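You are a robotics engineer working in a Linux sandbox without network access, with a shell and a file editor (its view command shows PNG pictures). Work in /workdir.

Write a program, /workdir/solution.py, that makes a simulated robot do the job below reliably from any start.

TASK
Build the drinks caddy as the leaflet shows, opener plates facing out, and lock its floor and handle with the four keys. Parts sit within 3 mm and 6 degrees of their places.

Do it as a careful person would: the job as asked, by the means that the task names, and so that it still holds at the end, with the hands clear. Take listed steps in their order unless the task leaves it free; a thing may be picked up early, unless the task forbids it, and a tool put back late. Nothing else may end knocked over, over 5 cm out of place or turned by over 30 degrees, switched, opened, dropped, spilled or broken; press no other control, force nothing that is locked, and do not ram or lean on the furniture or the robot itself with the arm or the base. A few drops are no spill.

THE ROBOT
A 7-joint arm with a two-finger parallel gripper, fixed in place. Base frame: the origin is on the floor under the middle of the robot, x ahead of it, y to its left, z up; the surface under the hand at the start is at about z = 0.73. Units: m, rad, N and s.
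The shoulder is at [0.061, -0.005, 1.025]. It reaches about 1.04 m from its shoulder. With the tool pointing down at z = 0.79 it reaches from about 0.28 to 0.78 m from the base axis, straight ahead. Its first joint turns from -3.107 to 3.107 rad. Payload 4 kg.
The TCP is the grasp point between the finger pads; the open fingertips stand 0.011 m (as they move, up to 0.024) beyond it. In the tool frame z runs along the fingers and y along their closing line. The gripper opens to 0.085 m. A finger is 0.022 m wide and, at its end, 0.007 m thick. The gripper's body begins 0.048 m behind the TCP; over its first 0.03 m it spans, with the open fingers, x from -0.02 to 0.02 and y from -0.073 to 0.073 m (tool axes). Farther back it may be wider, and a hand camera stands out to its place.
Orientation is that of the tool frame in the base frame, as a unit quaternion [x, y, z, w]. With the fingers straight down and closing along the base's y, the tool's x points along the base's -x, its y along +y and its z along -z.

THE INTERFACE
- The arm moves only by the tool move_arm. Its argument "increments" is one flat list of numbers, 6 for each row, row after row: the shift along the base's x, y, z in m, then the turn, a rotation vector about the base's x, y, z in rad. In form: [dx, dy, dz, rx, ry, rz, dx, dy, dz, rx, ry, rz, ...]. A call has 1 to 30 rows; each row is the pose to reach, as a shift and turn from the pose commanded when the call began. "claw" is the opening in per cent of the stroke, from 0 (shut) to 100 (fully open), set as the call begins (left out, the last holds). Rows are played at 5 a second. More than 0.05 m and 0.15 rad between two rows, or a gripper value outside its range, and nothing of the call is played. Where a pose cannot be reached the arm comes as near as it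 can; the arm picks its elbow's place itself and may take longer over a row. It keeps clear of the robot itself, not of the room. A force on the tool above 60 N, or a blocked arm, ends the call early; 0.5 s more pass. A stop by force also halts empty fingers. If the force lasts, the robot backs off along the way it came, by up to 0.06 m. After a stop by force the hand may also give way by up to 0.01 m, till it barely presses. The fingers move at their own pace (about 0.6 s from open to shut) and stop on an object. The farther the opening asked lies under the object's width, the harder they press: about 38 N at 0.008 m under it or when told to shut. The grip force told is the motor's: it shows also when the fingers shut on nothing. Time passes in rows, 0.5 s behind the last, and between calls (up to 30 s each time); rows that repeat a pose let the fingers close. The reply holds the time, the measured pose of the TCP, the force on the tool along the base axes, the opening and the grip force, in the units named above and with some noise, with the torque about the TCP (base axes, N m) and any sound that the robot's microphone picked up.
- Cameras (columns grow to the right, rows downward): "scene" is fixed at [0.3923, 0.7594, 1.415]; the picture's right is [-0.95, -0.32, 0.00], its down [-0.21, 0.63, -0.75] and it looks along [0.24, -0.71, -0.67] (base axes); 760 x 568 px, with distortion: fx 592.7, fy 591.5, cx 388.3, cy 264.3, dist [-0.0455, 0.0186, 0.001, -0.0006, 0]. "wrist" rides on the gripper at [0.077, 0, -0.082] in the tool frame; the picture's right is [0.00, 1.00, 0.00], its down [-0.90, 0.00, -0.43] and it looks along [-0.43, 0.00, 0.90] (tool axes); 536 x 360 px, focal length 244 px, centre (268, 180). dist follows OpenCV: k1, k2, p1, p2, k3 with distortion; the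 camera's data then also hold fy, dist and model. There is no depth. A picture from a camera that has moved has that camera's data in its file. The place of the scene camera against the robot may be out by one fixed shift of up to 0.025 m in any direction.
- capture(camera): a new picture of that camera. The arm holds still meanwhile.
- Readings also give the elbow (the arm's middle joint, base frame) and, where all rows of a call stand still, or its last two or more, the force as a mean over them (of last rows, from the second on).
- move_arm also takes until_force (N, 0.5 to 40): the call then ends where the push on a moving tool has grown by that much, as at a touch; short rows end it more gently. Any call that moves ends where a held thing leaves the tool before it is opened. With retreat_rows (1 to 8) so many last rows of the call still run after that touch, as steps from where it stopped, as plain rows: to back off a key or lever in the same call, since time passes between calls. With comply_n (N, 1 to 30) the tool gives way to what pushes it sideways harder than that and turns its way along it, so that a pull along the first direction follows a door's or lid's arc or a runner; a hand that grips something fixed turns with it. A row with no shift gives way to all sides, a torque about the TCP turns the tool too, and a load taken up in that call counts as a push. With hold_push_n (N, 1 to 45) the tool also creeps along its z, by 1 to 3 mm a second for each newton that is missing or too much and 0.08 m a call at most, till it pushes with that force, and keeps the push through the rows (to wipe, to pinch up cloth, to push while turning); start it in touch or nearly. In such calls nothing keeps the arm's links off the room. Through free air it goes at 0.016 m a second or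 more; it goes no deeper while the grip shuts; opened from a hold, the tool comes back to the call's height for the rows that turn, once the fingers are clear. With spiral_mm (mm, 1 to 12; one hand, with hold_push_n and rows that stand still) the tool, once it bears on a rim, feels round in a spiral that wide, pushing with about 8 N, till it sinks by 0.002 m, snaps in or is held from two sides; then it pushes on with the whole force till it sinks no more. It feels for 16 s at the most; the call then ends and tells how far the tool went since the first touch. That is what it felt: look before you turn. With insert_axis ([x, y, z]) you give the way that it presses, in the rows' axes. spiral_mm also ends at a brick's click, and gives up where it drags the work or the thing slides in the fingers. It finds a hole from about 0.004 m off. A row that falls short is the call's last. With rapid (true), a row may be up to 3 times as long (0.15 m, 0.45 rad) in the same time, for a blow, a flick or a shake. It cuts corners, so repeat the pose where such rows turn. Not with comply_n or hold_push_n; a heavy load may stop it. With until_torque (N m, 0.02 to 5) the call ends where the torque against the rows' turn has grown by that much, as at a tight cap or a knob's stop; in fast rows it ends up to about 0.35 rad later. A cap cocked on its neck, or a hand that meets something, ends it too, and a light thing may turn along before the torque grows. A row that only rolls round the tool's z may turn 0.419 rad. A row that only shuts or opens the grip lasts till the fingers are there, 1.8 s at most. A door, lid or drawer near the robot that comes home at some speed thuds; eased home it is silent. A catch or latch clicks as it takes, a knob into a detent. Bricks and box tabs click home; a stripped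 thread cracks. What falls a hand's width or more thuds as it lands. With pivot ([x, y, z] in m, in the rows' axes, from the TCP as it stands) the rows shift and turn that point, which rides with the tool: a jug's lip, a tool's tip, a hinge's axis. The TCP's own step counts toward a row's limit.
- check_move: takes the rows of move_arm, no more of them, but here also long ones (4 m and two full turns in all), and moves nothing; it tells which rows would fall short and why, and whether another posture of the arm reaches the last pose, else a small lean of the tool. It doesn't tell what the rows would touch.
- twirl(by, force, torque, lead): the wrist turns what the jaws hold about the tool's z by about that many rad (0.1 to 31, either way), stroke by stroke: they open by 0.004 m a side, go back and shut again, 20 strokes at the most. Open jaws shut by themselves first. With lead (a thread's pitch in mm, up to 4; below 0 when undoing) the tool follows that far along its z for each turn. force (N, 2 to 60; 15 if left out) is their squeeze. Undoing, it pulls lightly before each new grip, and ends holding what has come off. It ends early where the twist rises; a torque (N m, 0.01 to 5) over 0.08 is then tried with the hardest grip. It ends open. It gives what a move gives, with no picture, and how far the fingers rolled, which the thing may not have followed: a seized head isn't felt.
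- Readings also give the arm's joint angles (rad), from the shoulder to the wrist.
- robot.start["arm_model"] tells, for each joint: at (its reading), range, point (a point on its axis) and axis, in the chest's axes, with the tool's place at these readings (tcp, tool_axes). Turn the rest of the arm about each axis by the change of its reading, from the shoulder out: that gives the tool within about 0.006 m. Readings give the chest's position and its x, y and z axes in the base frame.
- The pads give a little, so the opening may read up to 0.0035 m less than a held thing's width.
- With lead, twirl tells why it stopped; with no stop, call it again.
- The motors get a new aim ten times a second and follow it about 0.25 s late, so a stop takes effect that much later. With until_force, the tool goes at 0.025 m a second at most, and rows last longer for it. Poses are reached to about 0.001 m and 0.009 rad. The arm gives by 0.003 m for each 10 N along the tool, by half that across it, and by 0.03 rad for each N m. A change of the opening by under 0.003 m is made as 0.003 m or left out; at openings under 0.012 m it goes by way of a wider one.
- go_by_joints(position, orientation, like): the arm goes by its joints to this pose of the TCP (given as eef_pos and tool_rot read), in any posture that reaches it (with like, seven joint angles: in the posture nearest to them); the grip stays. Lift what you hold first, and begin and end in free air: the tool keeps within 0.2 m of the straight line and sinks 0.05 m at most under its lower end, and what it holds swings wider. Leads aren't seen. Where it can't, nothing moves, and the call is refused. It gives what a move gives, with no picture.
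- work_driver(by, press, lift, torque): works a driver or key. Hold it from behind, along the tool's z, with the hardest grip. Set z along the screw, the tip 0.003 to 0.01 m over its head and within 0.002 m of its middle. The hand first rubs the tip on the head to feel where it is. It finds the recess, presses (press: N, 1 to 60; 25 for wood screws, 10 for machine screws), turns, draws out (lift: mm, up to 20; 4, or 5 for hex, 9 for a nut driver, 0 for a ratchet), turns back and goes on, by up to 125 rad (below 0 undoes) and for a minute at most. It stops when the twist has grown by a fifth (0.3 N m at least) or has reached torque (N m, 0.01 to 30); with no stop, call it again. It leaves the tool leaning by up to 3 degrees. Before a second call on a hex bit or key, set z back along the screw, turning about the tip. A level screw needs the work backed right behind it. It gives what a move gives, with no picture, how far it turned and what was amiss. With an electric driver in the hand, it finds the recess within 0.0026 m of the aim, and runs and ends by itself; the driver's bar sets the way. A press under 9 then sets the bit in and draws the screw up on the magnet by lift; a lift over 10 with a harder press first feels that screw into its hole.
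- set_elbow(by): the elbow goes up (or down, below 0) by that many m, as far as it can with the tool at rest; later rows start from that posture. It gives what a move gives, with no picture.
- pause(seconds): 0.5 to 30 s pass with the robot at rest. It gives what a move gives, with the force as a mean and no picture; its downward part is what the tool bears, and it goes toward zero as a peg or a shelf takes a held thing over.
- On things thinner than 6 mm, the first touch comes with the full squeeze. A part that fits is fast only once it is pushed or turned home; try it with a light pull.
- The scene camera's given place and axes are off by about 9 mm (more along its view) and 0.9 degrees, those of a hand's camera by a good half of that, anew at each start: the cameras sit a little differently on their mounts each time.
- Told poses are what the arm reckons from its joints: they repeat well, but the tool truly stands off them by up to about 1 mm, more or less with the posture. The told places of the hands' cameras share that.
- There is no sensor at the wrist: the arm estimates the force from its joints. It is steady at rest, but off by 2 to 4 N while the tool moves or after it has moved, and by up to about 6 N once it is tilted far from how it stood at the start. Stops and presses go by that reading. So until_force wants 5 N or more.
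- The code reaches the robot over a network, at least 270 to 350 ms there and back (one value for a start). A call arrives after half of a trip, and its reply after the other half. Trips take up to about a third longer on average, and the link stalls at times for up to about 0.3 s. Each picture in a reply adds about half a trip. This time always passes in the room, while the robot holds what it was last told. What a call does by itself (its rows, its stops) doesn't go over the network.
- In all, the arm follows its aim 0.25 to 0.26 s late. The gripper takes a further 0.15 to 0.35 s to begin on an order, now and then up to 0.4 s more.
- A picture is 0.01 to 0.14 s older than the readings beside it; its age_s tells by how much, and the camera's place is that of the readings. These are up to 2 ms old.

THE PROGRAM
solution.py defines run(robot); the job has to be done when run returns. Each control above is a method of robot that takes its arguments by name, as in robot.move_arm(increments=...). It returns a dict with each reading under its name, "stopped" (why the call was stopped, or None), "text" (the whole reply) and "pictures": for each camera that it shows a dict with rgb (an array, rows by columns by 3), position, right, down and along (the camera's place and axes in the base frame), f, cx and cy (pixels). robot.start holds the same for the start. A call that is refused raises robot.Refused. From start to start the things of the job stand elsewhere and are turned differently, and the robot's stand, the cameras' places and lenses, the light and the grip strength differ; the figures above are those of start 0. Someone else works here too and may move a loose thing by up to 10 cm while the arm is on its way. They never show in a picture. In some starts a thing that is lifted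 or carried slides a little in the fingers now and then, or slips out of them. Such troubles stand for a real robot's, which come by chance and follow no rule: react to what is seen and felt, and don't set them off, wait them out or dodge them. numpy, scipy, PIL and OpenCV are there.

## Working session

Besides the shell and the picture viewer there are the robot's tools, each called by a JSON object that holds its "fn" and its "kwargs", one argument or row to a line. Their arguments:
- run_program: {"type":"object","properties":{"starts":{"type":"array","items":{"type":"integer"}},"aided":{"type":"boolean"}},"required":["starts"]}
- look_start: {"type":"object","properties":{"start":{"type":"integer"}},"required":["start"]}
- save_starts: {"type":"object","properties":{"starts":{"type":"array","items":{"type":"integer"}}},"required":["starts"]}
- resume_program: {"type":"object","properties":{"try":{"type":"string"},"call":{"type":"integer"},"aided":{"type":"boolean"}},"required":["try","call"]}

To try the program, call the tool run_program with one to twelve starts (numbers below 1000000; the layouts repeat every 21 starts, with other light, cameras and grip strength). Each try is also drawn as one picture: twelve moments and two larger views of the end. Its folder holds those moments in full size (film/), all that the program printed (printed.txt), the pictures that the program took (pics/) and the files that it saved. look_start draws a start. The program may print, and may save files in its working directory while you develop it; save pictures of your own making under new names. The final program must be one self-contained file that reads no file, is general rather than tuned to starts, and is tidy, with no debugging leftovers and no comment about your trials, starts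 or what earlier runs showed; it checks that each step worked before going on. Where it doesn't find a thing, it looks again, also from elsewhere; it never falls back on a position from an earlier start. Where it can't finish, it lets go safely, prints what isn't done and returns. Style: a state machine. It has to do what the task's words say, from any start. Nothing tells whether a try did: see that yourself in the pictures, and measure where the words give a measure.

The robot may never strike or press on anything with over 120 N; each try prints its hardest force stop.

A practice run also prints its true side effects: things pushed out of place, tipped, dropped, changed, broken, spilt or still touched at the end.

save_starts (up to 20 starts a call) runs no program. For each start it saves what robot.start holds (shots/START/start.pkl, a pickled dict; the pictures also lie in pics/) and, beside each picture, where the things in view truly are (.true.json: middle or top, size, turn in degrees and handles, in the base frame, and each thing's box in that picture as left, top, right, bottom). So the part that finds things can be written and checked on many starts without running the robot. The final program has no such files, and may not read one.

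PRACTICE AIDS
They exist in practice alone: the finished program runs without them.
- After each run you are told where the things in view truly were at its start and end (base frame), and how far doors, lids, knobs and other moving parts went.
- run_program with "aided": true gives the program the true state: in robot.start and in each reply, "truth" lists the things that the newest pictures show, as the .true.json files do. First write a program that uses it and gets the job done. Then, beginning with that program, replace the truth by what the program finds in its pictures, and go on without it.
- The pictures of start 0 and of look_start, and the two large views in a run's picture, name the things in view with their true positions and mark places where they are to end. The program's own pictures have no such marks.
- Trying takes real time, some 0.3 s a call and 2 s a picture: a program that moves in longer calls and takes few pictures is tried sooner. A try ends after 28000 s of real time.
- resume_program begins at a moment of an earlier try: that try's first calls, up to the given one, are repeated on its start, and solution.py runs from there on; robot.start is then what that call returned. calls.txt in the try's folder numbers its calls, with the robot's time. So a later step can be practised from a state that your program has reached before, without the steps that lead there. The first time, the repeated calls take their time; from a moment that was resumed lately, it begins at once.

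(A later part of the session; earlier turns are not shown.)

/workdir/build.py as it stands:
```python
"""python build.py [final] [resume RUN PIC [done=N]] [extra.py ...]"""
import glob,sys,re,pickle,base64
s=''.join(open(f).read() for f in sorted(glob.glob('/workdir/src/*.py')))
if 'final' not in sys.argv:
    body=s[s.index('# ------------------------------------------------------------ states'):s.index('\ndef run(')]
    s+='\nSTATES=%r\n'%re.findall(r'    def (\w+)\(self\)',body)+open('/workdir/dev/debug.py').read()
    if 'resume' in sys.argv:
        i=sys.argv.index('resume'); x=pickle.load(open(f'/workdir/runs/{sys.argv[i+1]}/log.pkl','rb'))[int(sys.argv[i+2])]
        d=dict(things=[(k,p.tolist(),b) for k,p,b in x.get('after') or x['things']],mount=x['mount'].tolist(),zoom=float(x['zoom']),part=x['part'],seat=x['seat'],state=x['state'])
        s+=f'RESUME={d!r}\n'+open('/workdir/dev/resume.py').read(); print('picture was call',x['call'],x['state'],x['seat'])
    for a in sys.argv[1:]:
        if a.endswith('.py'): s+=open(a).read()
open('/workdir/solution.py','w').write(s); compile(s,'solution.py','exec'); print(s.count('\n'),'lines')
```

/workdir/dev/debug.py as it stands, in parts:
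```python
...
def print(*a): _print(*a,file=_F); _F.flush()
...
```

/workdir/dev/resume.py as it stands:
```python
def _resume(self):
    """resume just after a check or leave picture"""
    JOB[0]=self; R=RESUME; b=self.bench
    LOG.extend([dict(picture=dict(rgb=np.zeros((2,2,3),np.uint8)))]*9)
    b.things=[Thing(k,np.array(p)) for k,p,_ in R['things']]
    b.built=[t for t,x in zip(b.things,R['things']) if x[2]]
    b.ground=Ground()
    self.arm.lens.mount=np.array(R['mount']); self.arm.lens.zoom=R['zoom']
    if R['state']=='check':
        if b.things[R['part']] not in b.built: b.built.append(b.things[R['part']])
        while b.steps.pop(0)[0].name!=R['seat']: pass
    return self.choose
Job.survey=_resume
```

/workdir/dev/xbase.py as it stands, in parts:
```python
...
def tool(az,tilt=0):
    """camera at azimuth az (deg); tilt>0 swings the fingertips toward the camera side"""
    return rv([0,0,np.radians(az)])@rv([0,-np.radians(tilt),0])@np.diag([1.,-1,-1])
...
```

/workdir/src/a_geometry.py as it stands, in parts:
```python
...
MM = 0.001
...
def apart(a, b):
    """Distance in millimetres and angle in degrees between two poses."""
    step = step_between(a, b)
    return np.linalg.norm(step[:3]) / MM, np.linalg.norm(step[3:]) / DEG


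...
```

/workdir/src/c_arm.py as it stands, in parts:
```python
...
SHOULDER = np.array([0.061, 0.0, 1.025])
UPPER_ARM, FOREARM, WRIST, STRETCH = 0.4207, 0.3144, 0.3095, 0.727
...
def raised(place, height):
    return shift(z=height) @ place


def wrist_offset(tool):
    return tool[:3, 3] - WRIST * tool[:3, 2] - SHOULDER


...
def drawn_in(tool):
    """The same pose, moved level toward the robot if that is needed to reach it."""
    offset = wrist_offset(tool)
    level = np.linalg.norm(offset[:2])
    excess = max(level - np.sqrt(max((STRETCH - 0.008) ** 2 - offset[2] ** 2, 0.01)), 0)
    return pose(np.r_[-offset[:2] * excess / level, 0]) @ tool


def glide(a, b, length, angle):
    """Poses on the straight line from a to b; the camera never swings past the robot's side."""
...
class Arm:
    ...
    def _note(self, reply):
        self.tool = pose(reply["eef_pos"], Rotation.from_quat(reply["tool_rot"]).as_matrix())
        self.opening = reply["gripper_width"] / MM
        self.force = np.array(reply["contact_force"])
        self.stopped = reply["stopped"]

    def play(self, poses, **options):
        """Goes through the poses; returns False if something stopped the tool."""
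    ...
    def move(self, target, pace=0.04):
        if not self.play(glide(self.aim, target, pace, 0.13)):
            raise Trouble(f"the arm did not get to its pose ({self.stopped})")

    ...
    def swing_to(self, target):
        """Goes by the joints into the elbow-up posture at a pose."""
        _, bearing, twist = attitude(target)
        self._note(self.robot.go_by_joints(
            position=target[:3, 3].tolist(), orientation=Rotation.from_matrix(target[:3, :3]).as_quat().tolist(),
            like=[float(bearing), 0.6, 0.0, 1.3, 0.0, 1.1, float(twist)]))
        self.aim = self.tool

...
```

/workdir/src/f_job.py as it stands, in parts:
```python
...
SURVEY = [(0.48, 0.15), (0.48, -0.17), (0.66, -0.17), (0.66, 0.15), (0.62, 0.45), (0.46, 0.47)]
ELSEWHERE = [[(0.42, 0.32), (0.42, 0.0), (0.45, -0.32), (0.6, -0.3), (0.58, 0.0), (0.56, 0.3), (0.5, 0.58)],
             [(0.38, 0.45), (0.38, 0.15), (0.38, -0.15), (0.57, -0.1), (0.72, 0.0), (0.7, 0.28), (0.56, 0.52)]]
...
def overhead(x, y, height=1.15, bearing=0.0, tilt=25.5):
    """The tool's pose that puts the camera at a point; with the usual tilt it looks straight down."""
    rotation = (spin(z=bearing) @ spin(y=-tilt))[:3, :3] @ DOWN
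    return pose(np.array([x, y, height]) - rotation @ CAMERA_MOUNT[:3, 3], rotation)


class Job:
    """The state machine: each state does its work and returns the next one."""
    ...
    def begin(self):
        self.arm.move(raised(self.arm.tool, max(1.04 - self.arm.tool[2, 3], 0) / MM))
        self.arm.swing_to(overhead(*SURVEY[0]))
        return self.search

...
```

```bash
cd /workdir; cat src/b_vision.py
```

```text
# ---------------------------------------------------------------- pictures and edge fitting

class Lens:
    """Corrections to the hand camera's told pose and focal length."""

    def __init__(self):
        self.mount, self.zoom = np.eye(4), 1.0


class View:
    """One picture of the hand camera; the fingers and any `held` things (in the tool's frame) hide a part of it."""

    def __init__(self, picture, opening, lens, held=()):
        self.rgb = picture["rgb"].astype(np.float32)
        axes = np.c_[picture["right"], picture["down"], picture["along"]]
        self.told = pose(picture["position"], Rotation.from_matrix(axes).as_matrix())
        self.tool = self.told @ inv(CAMERA_MOUNT)
        self.focal, self.centre = picture["f"], np.array([picture["cx"], picture["cy"]])
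        self.hand = Thing("hand", self.tool, finger_shape(opening))
        self.blinds = Solids([self.hand] + [Thing(t.kind, self.tool @ t.place) for t in held])
        self.lens = lens

    @property
    def camera(self):
        return self.told @ self.lens.mount

    def project(self, points):
        local = apply(inv(self.camera), points)
        return local[:, :2] / np.maximum(local[:, 2:], 1e-3) * self.focal * self.lens.zoom + self.centre

    def inside(self, pixels, border=3):
        size = np.array(self.rgb.shape[1::-1])
        return ((pixels > border) & (pixels < size - 1 - border)).all(1)

    def sees(self, points, others=None):
        eye = self.camera[:3, 3]
        seen = self.inside(self.project(points))
        seen[seen] = ~self.blinds.hide(points[seen], eye, 1.2 * MM)
        if others is not None:
            seen[seen] = ~others.hide(points[seen], eye, -0.4 * MM)
        return seen

    def read(self, pixels, image=None):
        """The picture's values at a two-dimensional array of pixel positions."""
        pixels = pixels.astype(np.float32)
        return cv2.remap(self.rgb if image is None else image, pixels[..., 0], pixels[..., 1],
                         cv2.INTER_LINEAR, borderMode=cv2.BORDER_REPLICATE)


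class Samples:
    """Points on the visible edges of some things, with the picture's contrast across each."""

    STEP, GAMMA = 0.5, 2.4

    def __init__(self, view, things, others, reach, spacing=3.0):
        self.view, self.reach = view, reach
        play = (0.3 if len(things) > 1 else 0.1) * MM
        eye = view.camera[:3, 3]
        points, runs, labels = [np.zeros((0, 3))], [np.zeros((0, 3))], [np.zeros(0, int)]
        for thing in things:
            local_eye = apply(inv(thing.place), eye)
            for a, b, face, other in thing.shape.edges:
                if max(face @ (local_eye - a), other @ (local_eye - a)) <= 0:
                    continue
                ends = apply(thing.place, [a, b])
                length = min(np.linalg.norm(np.subtract(*view.project(ends))), 400)
                if length > 4:
                    along = np.linspace(1.8 / length, 1 - 1.8 / length, max(int(length / spacing), 1))
                    points.append(ends[0] + along[:, None] * (ends[1] - ends[0]))
                    runs.append(np.tile((b - a) @ thing.place[:3, :3].T / np.linalg.norm(b - a), (len(along), 1)))
                    labels.append(np.full(len(along), len(labels)))
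        points, runs, labels = np.vstack(points), np.vstack(runs), np.concatenate(labels)
        if things[0].kind == "hand":
            seen = view.inside(view.project(points))
        else:
            seen = view.sees(points, Solids(things))
            seen[seen] = ~others.hide(points[seen], eye, 0.2 * MM)
        self.points, labels = points[seen], labels[seen]
        self.count = len(self.points)
        if not self.count:
            return
        self.pixels = view.project(self.points)
        tangent = view.project(self.points + runs[seen] * MM) - self.pixels
        tangent /= np.linalg.norm(tangent, axis=1, keepdims=True)
        self.normal = tangent[:, ::-1] * (1, -1)
        self.weight = 1 / np.maximum(np.bincount(labels)[labels] / 6, 1) / self._crowding(tangent, labels)
        self.play = play * view.focal / np.linalg.norm(self.points - eye, axis=1)
        self._scan(tangent)

    def _crowding(self, tangent, labels):
        """Parallel edges that lie close together in the picture disturb each other."""
        offset = self.pixels[None] - self.pixels[:, None]
        across = np.abs((offset * self.normal[:, None]).sum(2))
        along = np.abs((offset * tangent[:, None]).sum(2))
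        near = (across < 2.8) & (along < 3) & (labels[None] != labels[:, None]) & (np.abs(tangent @ tangent.T) > 0.9)
        return np.where(near.any(1), 6.0, 1.0)

    def _scan(self, tangent):
        self.offsets = np.arange(-self.reach - 3, self.reach + 3.01, self.STEP)
        line = self.pixels[:, None] + self.offsets[None, :, None] * self.normal[:, None]
        colour = sum(self.view.read(line + k * tangent[:, None]) for k in (-1.2, 0, 1.2)) / 3
        level = gaussian_filter1d(colour.mean(2), 2 / self.STEP, axis=1, mode="nearest")
        self.contrast = self._steepness(colour) / (level + 40)
        sharp = self._steepness(255 * (colour / 255) ** self.GAMMA)
        left, middle, right = sharp[:, :-2], sharp[:, 1:-1], sharp[:, 2:]
        peak = (middle > left) & (middle >= right) & (self.contrast[:, 1:-1] > 0.022)
        self.peak_at = self.offsets[1:-1] + self.STEP * 0.5 * (left - right) / np.minimum(left - 2 * middle + right, -1e-6)
        self.peak_size = np.where(peak, np.minimum(self.contrast[:, 1:-1] / 0.09, 1.0), 0)

    def _steepness(self, colour):
        slope = gaussian_filter1d(colour, 0.7 / self.STEP, axis=1, order=1, mode="nearest") / self.STEP
        return np.linalg.norm(2 * slope - slope.mean(2, keepdims=True), axis=2) / np.sqrt(3)

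    def camera_motion(self):
        """Pixels of movement across the edges for a movement of the points in the camera's frame."""
        local = apply(inv(self.view.camera), self.points)
        scale = self.view.focal / local[:, 2:]
        return local, np.c_[self.normal, -(self.normal * local[:, :2]).sum(1) / local[:, 2]] * scale

    def motion(self, frame):
        """The same for a step (shift and turn) of the things in the axes of `frame`."""
        gradient = self.camera_motion()[1] @ self.view.camera[:3, :3].T @ frame[:3, :3]
        return np.c_[gradient, np.cross(apply(inv(frame), self.points), gradient)]

    def lens_motion(self):
        """The same for a step of the camera on its mount and a change of its focal length."""
        local, gradient = self.camera_motion()
        return np.c_[-gradient, -np.cross(local, gradient), ((self.pixels - self.view.centre) * self.normal).sum(1)]

    def match(self, predicted, width):
        """For each sample the edge nearest to its predicted offset, and the trust in it."""
        trust = self.peak_size * np.exp(-0.5 * (self.peak_at - predicted[:, None]) ** 2 / (width ** 2 + self.play[:, None] ** 2))
        best = trust.argmax(1)
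        rows = np.arange(self.count)
        return self.peak_at[rows, best], trust[rows, best]

    def votes(self, motion, steps):
        """How well each of many steps lays the samples on edges."""
        support = np.minimum(self.contrast / 0.09, 1.0)
        support = support - 0.5 * gaussian_filter1d(support, 2.5 / self.STEP, axis=1, mode="nearest")
        index = np.rint((motion @ steps.T - self.offsets[0]) / self.STEP).astype(int)
        index = np.clip(index, 0, len(self.offsets) - 1)
        return np.sqrt(self.weight) @ np.take_along_axis(support, index, 1)


def solve(groups, motions, prior, start, widths):
    """Robust least squares for a step that lays the samples on the picture's edges.

    `prior` holds the step's standard deviations, `start` the part of it already taken."""
    step = np.zeros(len(prior))
    for width in widths:
        normal = np.diag(1 / prior ** 2)
        right = -start / prior ** 2
        for group, motion in zip(groups, motions):
            found, trust = group.match(motion @ step, width)
            weighted = motion.T * (trust * group.weight / (0.25 ** 2 + 4 * group.play ** 2))
            normal = normal + weighted @ motion
            right = right + weighted @ found
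        step = np.linalg.solve(normal, right)
    return step


class Fit:
    """Lays a rigid group of things on the edges in some pictures, beginning from the step `seed`.

    `prior` gives how far the group may be off, in the axes of `frame` (mm and degrees);
    `search` maps up to three of these six freedoms to a range that is tried throughout."""

    UNIT = np.array([MM] * 3 + [DEG] * 3)

    def __init__(self, views, things, others, frame, prior, search=None, seed=(0,) * 6):
        self.views, self.things, self.others, self.frame = views, things, others, frame
        self.score, self.count, self.move = 0.0, 0, np.eye(4)
        self._advance(np.array(seed) * self.UNIT)
        if search:
            self._search(search)
        taken = np.zeros(6)
        for widths in ((1.5, 1.2, 1.0), (0.9, 0.7, 0.6, 0.6)):
            groups = self._sample(3)
            if not groups:
                return
            motions = [g.motion(self.move @ frame) for g in groups]
            step = solve(groups, motions, np.array(prior) * self.UNIT, taken, widths)
            taken += step
            self._advance(step)
        hits = [g.match(m @ step, 0.8)[1] > 0.2 for g, m in zip(groups, motions)]
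        weights = np.sqrt(np.concatenate([g.weight for g in groups]))
        self.count = len(weights)
        self.score = weights @ np.concatenate(hits) / (weights.sum() + 1)

    @property
    def offset(self):
        """The whole step in millimetres and degrees."""
        return to_step(inv(self.frame) @ self.move @ self.frame) / self.UNIT

    def moved(self):
        return [Thing(t.kind, from_step(to_step(self.move @ t.place)), t.shape) for t in self.things]

    def adopt(self):
        """Moves things that stand on the table to their new places, at the heights they had."""
        for thing, moved in zip(self.things, self.moved()):
            step = step_between(thing.place, moved.place) * (1, 1, 0, 0, 0, 1)
            thing.place = from_step(to_step(stepped(thing.place, step)))

    def _advance(self, step):
        self.move = self.move @ self.frame @ from_step(step) @ inv(self.frame)

    def _sample(self, reach, spacing=3.0):
        groups = [Samples(view, self.moved(), self.others, reach, spacing) for view in self.views]
        return [g for g in groups if g.count]

    def _search(self, search):
        groups, frame = self._sample(1, 5.0), self.move @ self.frame
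        if not groups:
            return
        speed = np.percentile(np.abs(np.vstack([g.motion(frame) for g in groups])), 90, axis=0) * self.UNIT
        spans = {axis: span * speed[axis] for axis, span in search.items()}
        lines = [np.linspace(-span, span, 2 * int(np.clip(np.ceil(spans[axis]), 1, 12)) + 1) * self.UNIT[axis]
                 for axis, span in search.items()]
        steps = np.zeros((np.prod([len(line) for line in lines]), 6))
        steps[:, list(search)] = np.stack(np.meshgrid(*lines), -1).reshape(-1, len(lines))
        groups = self._sample(int(min(sum(spans.values()), 45)) + 1, 5.0)
        self._advance(steps[sum(g.votes(g.motion(frame), steps) for g in groups).argmax()])


def fit_on_table(views, things, others, seeds=((0,) * 6,)):
    """The best fit of things that can only have slid and turned on the table."""
    frame, others = levelled(things[0].place), Solids(others)
    prior = [4, 4, 0.1 if things[0].kind == "key" else 0.5, 0.03, 0.03, 3]
    fits = [Fit(views, things, others, frame, prior, search, seed) for seed in seeds for search in (None, {0: 6, 1: 6, 5: 4})]
    return max(fits, key=lambda fit: fit.score - 0.04 * (fit is not fits[0]))


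def calibrate(views, floor, others):
    """Corrects the views' lens and the floor's place together; returns the share of edges met."""
    prior = np.r_[np.array([5, 5, 9, 1, 1, 1]) * Fit.UNIT, 0.005, np.array([30, 30, 0.15, 0.05, 0.05, 10]) * Fit.UNIT]
    lens, others = views[0].lens, Solids(others)
    total = np.r_[to_step(lens.mount), lens.zoom - 1, np.zeros(6)]
    for reach, widths in ((12, (6, 5, 4, 3)), (6, (3, 2, 1.5)), (3, (1.2, 0.8)), (3, (0.7, 0.6, 0.6))):
        groups = [g for g in (Samples(view, [floor], others, reach) for view in views) if g.count]
        motions = [np.c_[g.lens_motion(), g.motion(floor.place)] for g in groups]
        step = solve(groups, motions, prior, total, widths)
        total += step
        floor.place = floor.place @ from_step(step[7:])
        lens.mount, lens.zoom = from_step(total[:6]), 1 + total[6]
    floor.place = levelled(floor.place)
    return np.mean(np.concatenate([g.match(m @ step, 0.8)[1] > 0.2 for g, m in zip(groups, motions)]))


def centre_fingers(views):
    """Shifts the lens sideways so that the fingers are seen where they are."""
    fits = [Fit([view], [view.hand], None, view.tool, [0.01, 3, 0.01, 0.01, 0.01, 0.01], {1: 3}) for view in views]
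    views[0].lens.mount = shift(-np.median([fit.offset[1] for fit in fits])) @ views[0].lens.mount
```

```bash
cd /workdir; cp -r src src_v24; cat dev/ed.py; cat > dev/x_elbow.py <<'E'
def top_elbow(tool):
    o=wrist_offset(tool); span=np.linalg.norm(o); along=o/span; up=np.array([0,0,1])-along[2]*along
    foot=(UPPER_ARM**2-FOREARM**2+span**2)/(2*span)
    return SHOULDER+foot*along+np.sqrt(max(UPPER_ARM**2-foot**2,0))*up/np.linalg.norm(up)
def run(robot):
    job=Job(robot); a=job.arm; job.begin.__func__ if 0 else None
    last=[None]; note=a._note
    def n(r): last[0]=r; note(r)
    a._note=n
    a.move(raised(a.tool, max(1.04 - a.tool[2, 3], 0) / MM)); a.swing_to(overhead(*SURVEY[0]))
    _print(list(last[0].keys()))
    for fix in (0,1):
      for x,y in SURVEY+ELSEWHERE[0]+ELSEWHERE[1]+SURVEY[:2]:
        ok=a.play(glide(a.aim,drawn_in(overhead(x,y)),0.045,0.13)); r=last[0]
        d=top_elbow(a.tool)[2]-r['elbow'][2]
        o=f"{x} {y} {ok} d {d:.2f} q {np.round(r.get('joint angles',r.get('joint_angles',0)),1)}"
        if fix and d>0.04:
            t0=r['time_s']; b=a.tool; a._note(robot.set_elbow(by=float(d))); r=last[0]
            o+=f" -> d {top_elbow(a.tool)[2]-r['elbow'][2]:.2f} moved {np.round(apart(b,a.tool),1)} {r['time_s']-t0:.1f}s {r['stopped']}"
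        if fix or (x,y) in SURVEY[:2]+ELSEWHERE[1]: _print(o)
    _print(r['text'][:400])
E
python build.py dev/x_elbow.py; grep -h "plate" runs/024*/dbg.txt | tr -s ' ' | tr '\n' ';' | cut -c1-500
```

```text
import re
def sub(f,a,b,n=1):
    s=open(f).read(); assert s.count(a)>=1,(f,a); open(f,'w').write(s.replace(a,b) if n==0 else s.replace(a,b,n))
def cut(f,a,z,b):
    s=open(f).read(); i=s.index(a); j=s.index(z,i); open(f,'w').write(s[:i]+b+s[j:])
A,B,C,D,E,F=[f'/workdir/src/{x}.py' for x in 'a_geometry b_vision c_arm d_plan e_find f_job'.split()]
2216 lines
 plate 0.29 0.84; plate 0.22 0.83; plate 0.56 0.39; plate 0.29 0.8; plate 0.56 0.83; plate 0.38 0.84; plate 0.2 0.7; plate 0.6 0.62; plate 0.38 0.83; plate 0.69 0.66; plate 0.33 0.82; plate 0.56 0.87; plate 0.23 0.67; plate 0.6 0.75; plate 0.61 0.87; plate 0.36 0.86; plate 0.18 0.86; plate 0.57 0.81; plate 0.52 0.86; plate 0.44 0.81;
```

{"fn": "run_program", "kwargs": {
  "starts": [148],
  "aided": true
}}

```text
start 148: the program ran to its end; ended at 142 s after 57 calls; force stops 0; side effects: none; picture: runs/025_start148/film.png
truly, at the start (base frame, m): caddy floor middle [0.56, 0.07, 0.742], turned -102.0 degrees; caddy end middle [0.49, 0.378, 0.844], turned 89.0 degrees; caddy side middle [0.491, 0.434, 0.774], turned -91.0 degrees; cross divider middle [0.493, 0.486, 0.762], turned -91.0 degrees; caddy end middle [0.614, -0.125, 0.844], turned -93.0 degrees; caddy side middle [0.611, -0.181, 0.774], turned -93.0 degrees; short divider middle [0.608, -0.233, 0.762], turned -93.0 degrees; caddy handle middle [0.643, 0.368, 0.739], turned -80.0 degrees; tusk key middle [0.44, 0.31, 0.751], turned 69.0 degrees; tusk key middle [0.375, 0.329, 0.751], turned 132.0 degrees;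 tusk key middle [0.424, 0.031, 0.751], turned 42.0 degrees; tusk key middle [0.349, -0.051, 0.751], turned 24.0 degrees; end rack middle [0.491, 0.43, 0.743], turned -91.0 degrees; key block middle [0.368, 0.12, 0.742], turned -90.0 degrees; caddy leaflet middle [0.813, 0.157, 0.863], turned -89.0 degrees
truly, at the end (base frame, m): caddy floor middle [0.56, 0.07, 0.742], turned -102.0 degrees; caddy end middle [0.49, 0.378, 0.844], turned 89.0 degrees; caddy side middle [0.491, 0.434, 0.774], turned -91.0 degrees; cross divider middle [0.493, 0.486, 0.762], turned -91.0 degrees; caddy end middle [0.614, -0.125, 0.844], turned -93.0 degrees; caddy side middle [0.611, -0.181, 0.774], turned -93.0 degrees; short divider middle [0.608, -0.233, 0.762], turned -93.0 degrees; caddy handle middle [0.643, 0.368, 0.739], turned -80.0 degrees; tusk key middle [0.44, 0.31, 0.751], turned 69.0 degrees; tusk key middle [0.375, 0.329, 0.751], turned 132.0 degrees; tusk key middle [0.424, 0.031, 0.751], turned 42.0 degrees; tusk key middle [0.349, -0.051, 0.751], turned 24.0 degrees; board rack middle [0.611, -0.177, 0.743], turned -93.0 degrees; key block middle [0.368, 0.12, 0.742], turned -90.0 degrees; polishing cloth middle [0.48, -0.48, 0.751], its own corners [[0.392, -0.446, 0.739], [0.439, -0.489, 0.732], [0.442, -0.533, 0.755], [0.603, -0.393, 0.731]], 28% lying open; oil bottle middle [0.658, -0.43, 0.767], turned -90.0 degrees
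rue d 0.24 q [ 2.  -1.2  1.   1.8  1.3  1.7 -0.9]
0.72 0.0 True d 0.19 q [ 2.5 -1.1  1.3  1.4  1.5  1.6 -0.8]
0.7 0.28 False d 0.11 q [ 3.1 -1.   1.7  1.2  1.4  1.5 -1.1]
0.56 0.52 False d 0.11 q [ 3.1 -1.   1.6  1.2  1.4  1.5 -1.1]
0.48 0.15 True d 0.11 q [ 2.5 -0.8  1.2  2.   1.1  1.5 -1.5]
0.48 -0.17 True d 0.26 q [ 1.7 -1.2  0.8  2.   1.2  1.7 -0.8]
0.48 0.15 True d 0.10 q [ 2.5 -0.7  1.2  2.   1.1  1.4 -1.5] -> d 0.00 moved [0.4 0.2] 2.5s None
0.48 -0.17 True d 0.12 q [ 1.4 -0.8  1.2  2.   0.9  1.2 -0.4] -> d 0.00 moved [0.8 0.2] 3.2s None
0.66 -0.17 True d 0.03 q [ 2.1 -0.6  2.1  1.5  0.5  0.9 -0. ]
0.66 0.15 True d 0.02 q [ 2.9 -0.5  2.3  1.5  0.7  1.  -0.8]
0.62 0.45 False d 0.11 q [ 3.1 -0.9  1.6  1.3  1.4  1.6 -1.3] -> d 0.11 moved [0.1 0. ] 1.3s None
0.46 0.47 False d 0.11 q [ 3.1 -0.9  1.6  1.3  1.3  1.5 -1.3] -> d 0.10 moved [0.3 0. ] 1.2s None
0.42 0.32 False d 0.08 q [ 3.1 -0.7  1.6  1.6  1.2  1.5 -1.5] -> d 0.08 moved [0.1 0.4] 1.2s None
0.42 0.0 True d 0.15 q [ 1.9 -0.9  0.8  2.2  1.   1.6 -1.3] -> d 0.00 moved [0.5 0.4] 4.0s None
0.45 -0.32 True d 0.03 q [ 1.3 -0.4  1.9  1.7  0.2  0.9  0.6]
0.6 -0.3 True d 0.03 q [ 1.8 -0.6  2.1  1.4  0.3  1.   0.3]
0.58 0.0 True d 0.01 q [ 2.2 -0.2  2.1  1.8  0.3  0.8 -0.3]
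0.56 0.3 True d 0.08 q [ 3.1 -0.8  1.7  1.5  1.2  1.5 -1.4] -> d 0.08 moved [0.1 0. ] 1.2s None
0.5 0.58 False d 0.09 q [ 3.1 -0.8  1.7  1.5  1.2  1.5 -1.4] -> d 0.09 moved [0.8 0. ] 1.2s None
0.38 0.45 False d 0.09 q [ 3.1 -0.8  1.7  1.5  1.2  1.5 -1.4] -> d 0.09 moved [0.1 0. ] 1.2s None
0.38 0.15 True d 0.07 q [ 2.4 -0.6  0.9  2.2  0.9  1.4 -1.7] -> d 0.00 moved [0.2 0.2] 2.8s None
0.38 -0.15 True d 0.17 q [ 1.2 -1.   0.8  2.2  0.9  1.3 -0.6] -> d 0.00 moved [0.9 0. ] 4.2s None
0.57 -0.1 True d -0.00 q [-0.   0.2  0.3  1.8 -0.3  0.8  0.5]
0.72 0.0 True d 0.00 q [ 0.2  0.5  0.3  1.4 -0.2  0.9  0.1]
0.7 0.28 True d 0.00 q [ 0.7  0.6  0.3  1.1  0.   1.  -0.5]
0.56 0.52 True d 0.00 q [ 1.1  0.8  0.4  0.8  0.1  1.3 -0.9]
0.48 0.15 True d -0.00 q [ 1.  -0.   0.5  2.   0.3  0.8 -0.7]
0.48 -0.17 True d 0.02 q [ 1.1 -0.3  1.5  2.   0.2  0.8  0.3]
time_s: 142.2
eef_pos: [0.4446, -0.1693, 1.0437]
tool_rot: [0.975, 0.001, 0.221, -0.003]
contact_force: [0.5, 1.3, -0.1]
ft_torque: [0.07, -0.01, 0.27]
gripper_width: 0.0853
gripper_force: 0.1
joint angles: [1.143, -0.298, 1.482, 1.965, 0.175, 0.791, 0.304]
elbow: [0.0209, -0.1119, 1.429]
joints allow a turn about the tool's z of: [3.84, -3.84]
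chest position: [0.0, -0.0, 1.0248]
chest axes: [[1.0
```

```bash
cd /workdir; cat > dev/x_elbow.py <<'E'
def top_elbow(tool):
    o=wrist_offset(tool); span=np.linalg.norm(o); along=o/span; up=np.array([0,0,1])-along[2]*along
    foot=(UPPER_ARM**2-FOREARM**2+span**2)/(2*span)
    return SHOULDER+foot*along+np.sqrt(max(UPPER_ARM**2-foot**2,0))*up/np.linalg.norm(up)
def run(robot):
    job=Job(robot); a=job.arm
    last=[None]; note=a._note
    def n(r): last[0]=r; note(r)
    a._note=n
    def q(): return np.round(last[0]['joint angles'],1)
    def d(): return round(top_elbow(a.tool)[2]-last[0]['elbow'][2],2)
    a.move(raised(a.tool, max(1.04 - a.tool[2, 3], 0) / MM)); a.swing_to(overhead(*SURVEY[0]))
    def tour(spots,**k):
      for x,y in spots:
        ok=a.play(glide(a.aim,drawn_in(overhead(x,y,**k)),0.045,0.13)); print(x,y,ok,d(),q())
    def unwind(elbow):
        tour(SURVEY[:1])
        if elbow: a._note(robot.set_elbow(by=0.5)); print(' elbow',d(),q())
        try: a.swing_to(overhead(*SURVEY[0])); print(' swing',d(),q(),last[0]['time_s'])
        except robot.Refused as e: print(' refused',e)
    tour(SURVEY); tour(SURVEY)
    unwind(1)
    for e in (1,0,1):
        print('wind'); tour(ELSEWHERE[1][:5] if e else ELSEWHERE[1][:5]); unwind(e)
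    print('other way'); tour([(0.38,-0.15),(0.38,0.15),(0.38,0.4),(0.6,0.3),(0.6,-0.3)]); unwind(1)
    print('tilt 0'); tour([(0.53,0.32),(0.55,0.0),(0.55,-0.32),(0.7,-0.3),(0.68,0),(0.64,0.3),(0.55,0.58)],tilt=0)
    tour([(0.5,0.45),(0.52,0.15),(0.52,-0.15),(0.72,-0.1),(0.7,0.28),(0.56,0.52)],tilt=0)
E
python build.py dev/x_elbow.py
```

```text
2222 lines
```

{"fn": "run_program", "kwargs": {
  "starts": [148],
  "aided": true
}}

```text
start 148: the program crashed; ended at 42 s after 16 calls; force stops 0; side effects: none; picture: runs/026_start148/film.png
truly, at the start (base frame, m): caddy floor middle [0.56, 0.07, 0.742], turned -102.0 degrees; caddy end middle [0.49, 0.378, 0.844], turned 89.0 degrees; caddy side middle [0.491, 0.434, 0.774], turned -91.0 degrees; cross divider middle [0.493, 0.486, 0.762], turned -91.0 degrees; caddy end middle [0.614, -0.125, 0.844], turned -93.0 degrees; caddy side middle [0.611, -0.181, 0.774], turned -93.0 degrees; short divider middle [0.608, -0.233, 0.762], turned -93.0 degrees; caddy handle middle [0.643, 0.368, 0.739], turned -80.0 degrees; tusk key middle [0.44, 0.31, 0.751], turned 69.0 degrees; tusk key middle [0.375, 0.329, 0.751], turned 132.0 degrees; tusk key middle [0.424, 0.031, 0.751], turned 42.0 degrees; tusk key middle [0.349, -0.051, 0.751], turned 24.0 degrees; end rack middle [0.491, 0.43, 0.743], turned -91.0 degrees; key block middle [0.368, 0.12, 0.742], turned -90.0 degrees; caddy leaflet middle [0.813, 0.157, 0.863], turned -89.0 degrees
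truly, at the end (base frame, m): caddy floor middle [0.56, 0.07, 0.742], turned -102.0 degrees; caddy end middle [0.49, 0.378, 0.844], turned 89.0 degrees; caddy side middle [0.491, 0.434, 0.774], turned -91.0 degrees; cross divider middle [0.493, 0.486, 0.762], turned -91.0 degrees; caddy end middle [0.614, -0.125, 0.844], turned -93.0 degrees; caddy side middle [0.611, -0.181, 0.774], turned -93.0 degrees; short divider middle [0.608, -0.233, 0.762], turned -93.0 degrees; caddy handle middle [0.643, 0.368, 0.739], turned -80.0 degrees; tusk key middle [0.44, 0.31, 0.751], turned 69.0 degrees; tusk key middle [0.375, 0.329, 0.751], turned 132.0 degrees; tusk key middle [0.424, 0.031, 0.751], turned 42.0 degrees; tusk key middle [0.349, -0.051, 0.751], turned 24.0 degrees; key block middle [0.368, 0.12, 0.742], turned -90.0 degrees; end rack middle [0.491, 0.43, 0.743], turned -91.0 degrees; caddy leaflet middle [0.813, 0.157, 0.863], turned -89.0 degrees
Traceback (most recent call last):
  File "solution.py", line 2217, in run
    unwind(1)
    ~~~~~~^^^
  File "solution.py", line 2213, in unwind
    if elbow: a._note(robot.set_elbow(by=0.5)); print(' elbow',d(),q())
                      ~~~~~~~~~~~~~~~^^^^^^^^
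Refused: 0.5 is not a number from -0.4 to 0.4
```

```bash
cd /workdir; cat runs/026_start148/dbg.txt | tr -s ' '
```

```text
0.48 0.15 True -0.0 [ 0.2 0. -0.3 1.9 0.3 0.8 -0.7]
0.48 -0.17 True 0.0 [-0.2 0. 0.4 1.9 -0.3 0.8 0.8]
0.66 -0.17 True 0.0 [-0.2 0.4 0.3 1.5 -0.4 0.9 0.6]
0.66 0.15 True 0.0 [ 0.6 0.4 0.4 1.5 -0. 0.8 -0.2]
0.62 0.45 True 0.01 [ 1. 0.8 0.4 0.9 0. 1.2 -0.8]
0.46 0.47 True 0.01 [ 1.4 0.6 0.5 1.3 0.1 1.1 -1. ]
0.48 0.15 True -0.0 [ 1.1 -0. 0.6 2. 0.3 0.8 -0.7]
0.48 -0.17 True 0.03 [ 1.2 -0.4 1.4 2. 0.4 0.8 0.1]
0.66 -0.17 True 0.04 [ 2. -0.6 2. 1.5 0.6 1. -0.1]
0.66 0.15 True 0.02 [ 2.8 -0.5 2.2 1.5 0.8 1. -0.8]
0.62 0.45 False 0.12 [ 3.1 -0.9 1.6 1.4 1.4 1.6 -1.3]
0.46 0.47 False 0.12 [ 3.1 -0.9 1.6 1.3 1.4 1.6 -1.3]
0.48 0.15 True 0.12 [ 2.5 -0.8 1.1 2. 1.2 1.5 -1.6]
```

```bash
cd /workdir; sed -i 's/by=0.5/by=0.4/' dev/x_elbow.py; python build.py dev/x_elbow.py
```

```text
2222 lines
```

{"fn": "run_program", "kwargs": {
  "starts": [148],
  "aided": true
}}

```text
start 148: the program ran to its end; ended at 171 s after 61 calls; force stops 0; side effects: none; picture: runs/027_start148/film.png
truly, at the start (base frame, m): caddy floor middle [0.56, 0.07, 0.742], turned -102.0 degrees; caddy end middle [0.49, 0.378, 0.844], turned 89.0 degrees; caddy side middle [0.491, 0.434, 0.774], turned -91.0 degrees; cross divider middle [0.493, 0.486, 0.762], turned -91.0 degrees; caddy end middle [0.614, -0.125, 0.844], turned -93.0 degrees; caddy side middle [0.611, -0.181, 0.774], turned -93.0 degrees; short divider middle [0.608, -0.233, 0.762], turned -93.0 degrees; caddy handle middle [0.643, 0.368, 0.739], turned -80.0 degrees; tusk key middle [0.44, 0.31, 0.751], turned 69.0 degrees; tusk key middle [0.375, 0.329, 0.751], turned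 132.0 degrees; tusk key middle [0.424, 0.031, 0.751], turned 42.0 degrees; tusk key middle [0.349, -0.051, 0.751], turned 24.0 degrees; end rack middle [0.491, 0.43, 0.743], turned -91.0 degrees; key block middle [0.368, 0.12, 0.742], turned -90.0 degrees; caddy leaflet middle [0.813, 0.157, 0.863], turned -89.0 degrees
truly, at the end (base frame, m): caddy floor middle [0.56, 0.07, 0.742], turned -102.0 degrees; caddy end middle [0.49, 0.378, 0.844], turned 89.0 degrees; caddy side middle [0.491, 0.434, 0.774], turned -91.0 degrees; cross divider middle [0.493, 0.486, 0.762], turned -91.0 degrees; caddy end middle [0.614, -0.125, 0.844], turned -93.0 degrees; caddy side middle [0.611, -0.181, 0.774], turned -93.0 degrees; short divider middle [0.608, -0.233, 0.762], turned -93.0 degrees; caddy handle middle [0.643, 0.368, 0.739], turned -80.0 degrees; tusk key middle [0.44, 0.31, 0.751], turned 69.0 degrees; tusk key middle [0.375, 0.329, 0.751], turned 132.0 degrees; tusk key middle [0.424, 0.031, 0.751], turned 42.0 degrees; tusk key middle [0.349, -0.051, 0.751], turned 24.0 degrees; end rack middle [0.491, 0.43, 0.743], turned -91.0 degrees
```

```bash
cd /workdir; cat runs/027_start148/dbg.txt | tr -s ' ' | tail -n +13
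```

```text
0.48 0.15 True 0.12 [ 2.5 -0.8 1.1 2. 1.2 1.5 -1.6]
 elbow 0.01 [ 2.1 -0.2 1.4 2. 0.6 0.9 -1. ]
 swing -0.0 [ 0.6 0. 0.1 2. 0.3 0.8 -0.7] 50.4
wind
0.38 0.45 True 0.0 [ 1.1 0.4 -0.2 1.4 0.5 1.2 -1.5]
0.38 0.15 True 0.0 [ 0.8 -0.2 -0. 2.1 0.4 0.9 -1. ]
0.38 -0.15 True 0.07 [ 0.8 -0.6 0.9 2.2 0.5 1. -0.1]
0.57 -0.1 True 0.03 [ 1.8 -0.4 1.7 1.8 0.5 0.8 -0.2]
0.72 0.0 True 0.04 [ 2.5 -0.7 2.1 1.4 0.8 1. -0.5]
0.48 0.15 True 0.0 [ 1.9 -0.1 1.3 2. 0.4 0.8 -0.8]
 elbow 0.0 [ 1.9 -0.1 1.3 2. 0.4 0.8 -0.8]
 swing -0.0 [ 1.1 -0. 0.6 2. 0.3 0.8 -0.7] 73.3
wind
0.38 0.45 True 0.0 [ 1.4 0.4 0.3 1.4 0.3 1.1 -1.3]
0.38 0.15 True 0.0 [ 1.3 -0.2 0.4 2.1 0.5 1. -1.1]
0.38 -0.15 True 0.15 [ 1.2 -0.9 0.8 2.2 0.8 1.3 -0.5]
0.57 -0.1 True 0.09 [ 1.8 -0.7 1.4 1.8 1. 1.1 -0.6]
0.72 0.0 True 0.08 [ 2.5 -0.8 1.8 1.4 1. 1.2 -0.6]
0.48 0.15 True 0.03 [ 2.2 -0.4 1.4 2. 0.8 1. -1.2]
 swing -0.0 [ 0.4 0. -0.1 2. 0.3 0.8 -0.7] 94.6
wind
0.38 0.45 True 0.0 [ 1. 0.5 -0.4 1.4 0.6 1.3 -1.5]
0.38 0.15 True 0.0 [ 0.6 -0.2 -0.2 2.1 0.3 0.9 -0.9]
0.38 -0.15 True 0.04 [ 0.7 -0.5 0.9 2.1 0.3 0.9 0.1]
0.57 -0.1 True 0.02 [ 1.8 -0.3 1.8 1.8 0.4 0.8 -0.1]
0.72 0.0 True 0.03 [ 2.6 -0.6 2.2 1.4 0.7 1. -0.4]
0.48 0.15 True 0.0 [ 2.4 0.1 2. 2. 0.2 0.8 -0.5]
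 elbow 0.0 [ 2.4 0.1 2. 2. 0.2 0.8 -0.5]
 swing -0.0 [ 0.6 0. 0. 2. 0.3 0.8 -0.7] 119.5
other way
0.38 -0.15 True 0.02 [ 0.5 -0.4 0.9 2.2 0.2 0.8 0.3]
0.38 0.15 True 0.0 [ 0.3 -0.2 -0.4 2.1 0.3 0.9 -0.8]
0.38 0.4 True 0.01 [ 0.7 0.4 -0.7 1.6 0.7 1.2 -1.6]
0.6 0.3 True 0.01 [ 0.3 0.5 -0.6 1.4 0.7 1.1 -1.1]
0.6 -0.3 True 0.02 [-1.1 0.5 -0.7 1.4 0.1 0.9 0.5]
0.48 0.15 True 0.0 [-0.5 0.1 -1. 1.9 0.4 0.8 -0.8]
 elbow 0.0 [-0.5 0.1 -1. 1.9 0.4 0.8 -0.8]
 swing -0.0 [ 0. 0. -0.5 1.9 0.3 0.8 -0.7] 140.3
tilt 0
0.53 0.32 True 0.01 [ 0.4 0.5 -0.6 1.1 0.3 1.5 -0.9]
0.55 0.0 True 0.0 [-0.3 0.3 -0.4 1.5 0.1 1.4 -0.1]
0.55 -0.32 True 0.0 [-0.8 0.5 -0.3 1.1 0.2 1.6 0.5]
0.7 -0.3 True 0.01 [-0.5 0.9 -0.3 0.4 0.2 1.9 0.4]
0.68 0 True 0.01 [-0.2 0.6 -0.3 1. 0.2 1.6 -0.1]
0.64 0.3 True 0.0 [ 0.4 0.7 -0.3 0.7 0.2 1.7 -0.6]
0.55 0.58 True 0.0 [ 0.9 0.9 -0.3 0.4 0.2 1.9 -1. ]
0.5 0.45 True 0.01 [ 0.8 0.7 -0.3 0.8 0.2 1.7 -1. ]
0.52 0.15 True 0.0 [ 0.1 0.3 -0.3 1.5 0.1 1.4 -0.4]
0.52 -0.15 True 0.0 [-0.4 0.3 -0.1 1.5 0. 1.4 0.4]
0.72 -0.1 True 0.0 [-0.2 0.7 -0.1 0.7 0.1 1.7 0.1]
0.7 0.28 True 0.0 [ 0.4 0.9 -0.1 0.4 0.1 1.8 -0.5]
0.56 0.52 True 0.0 [ 0.9 0.9 -0.1 0.4 0.1 1.8 -0.9]
```

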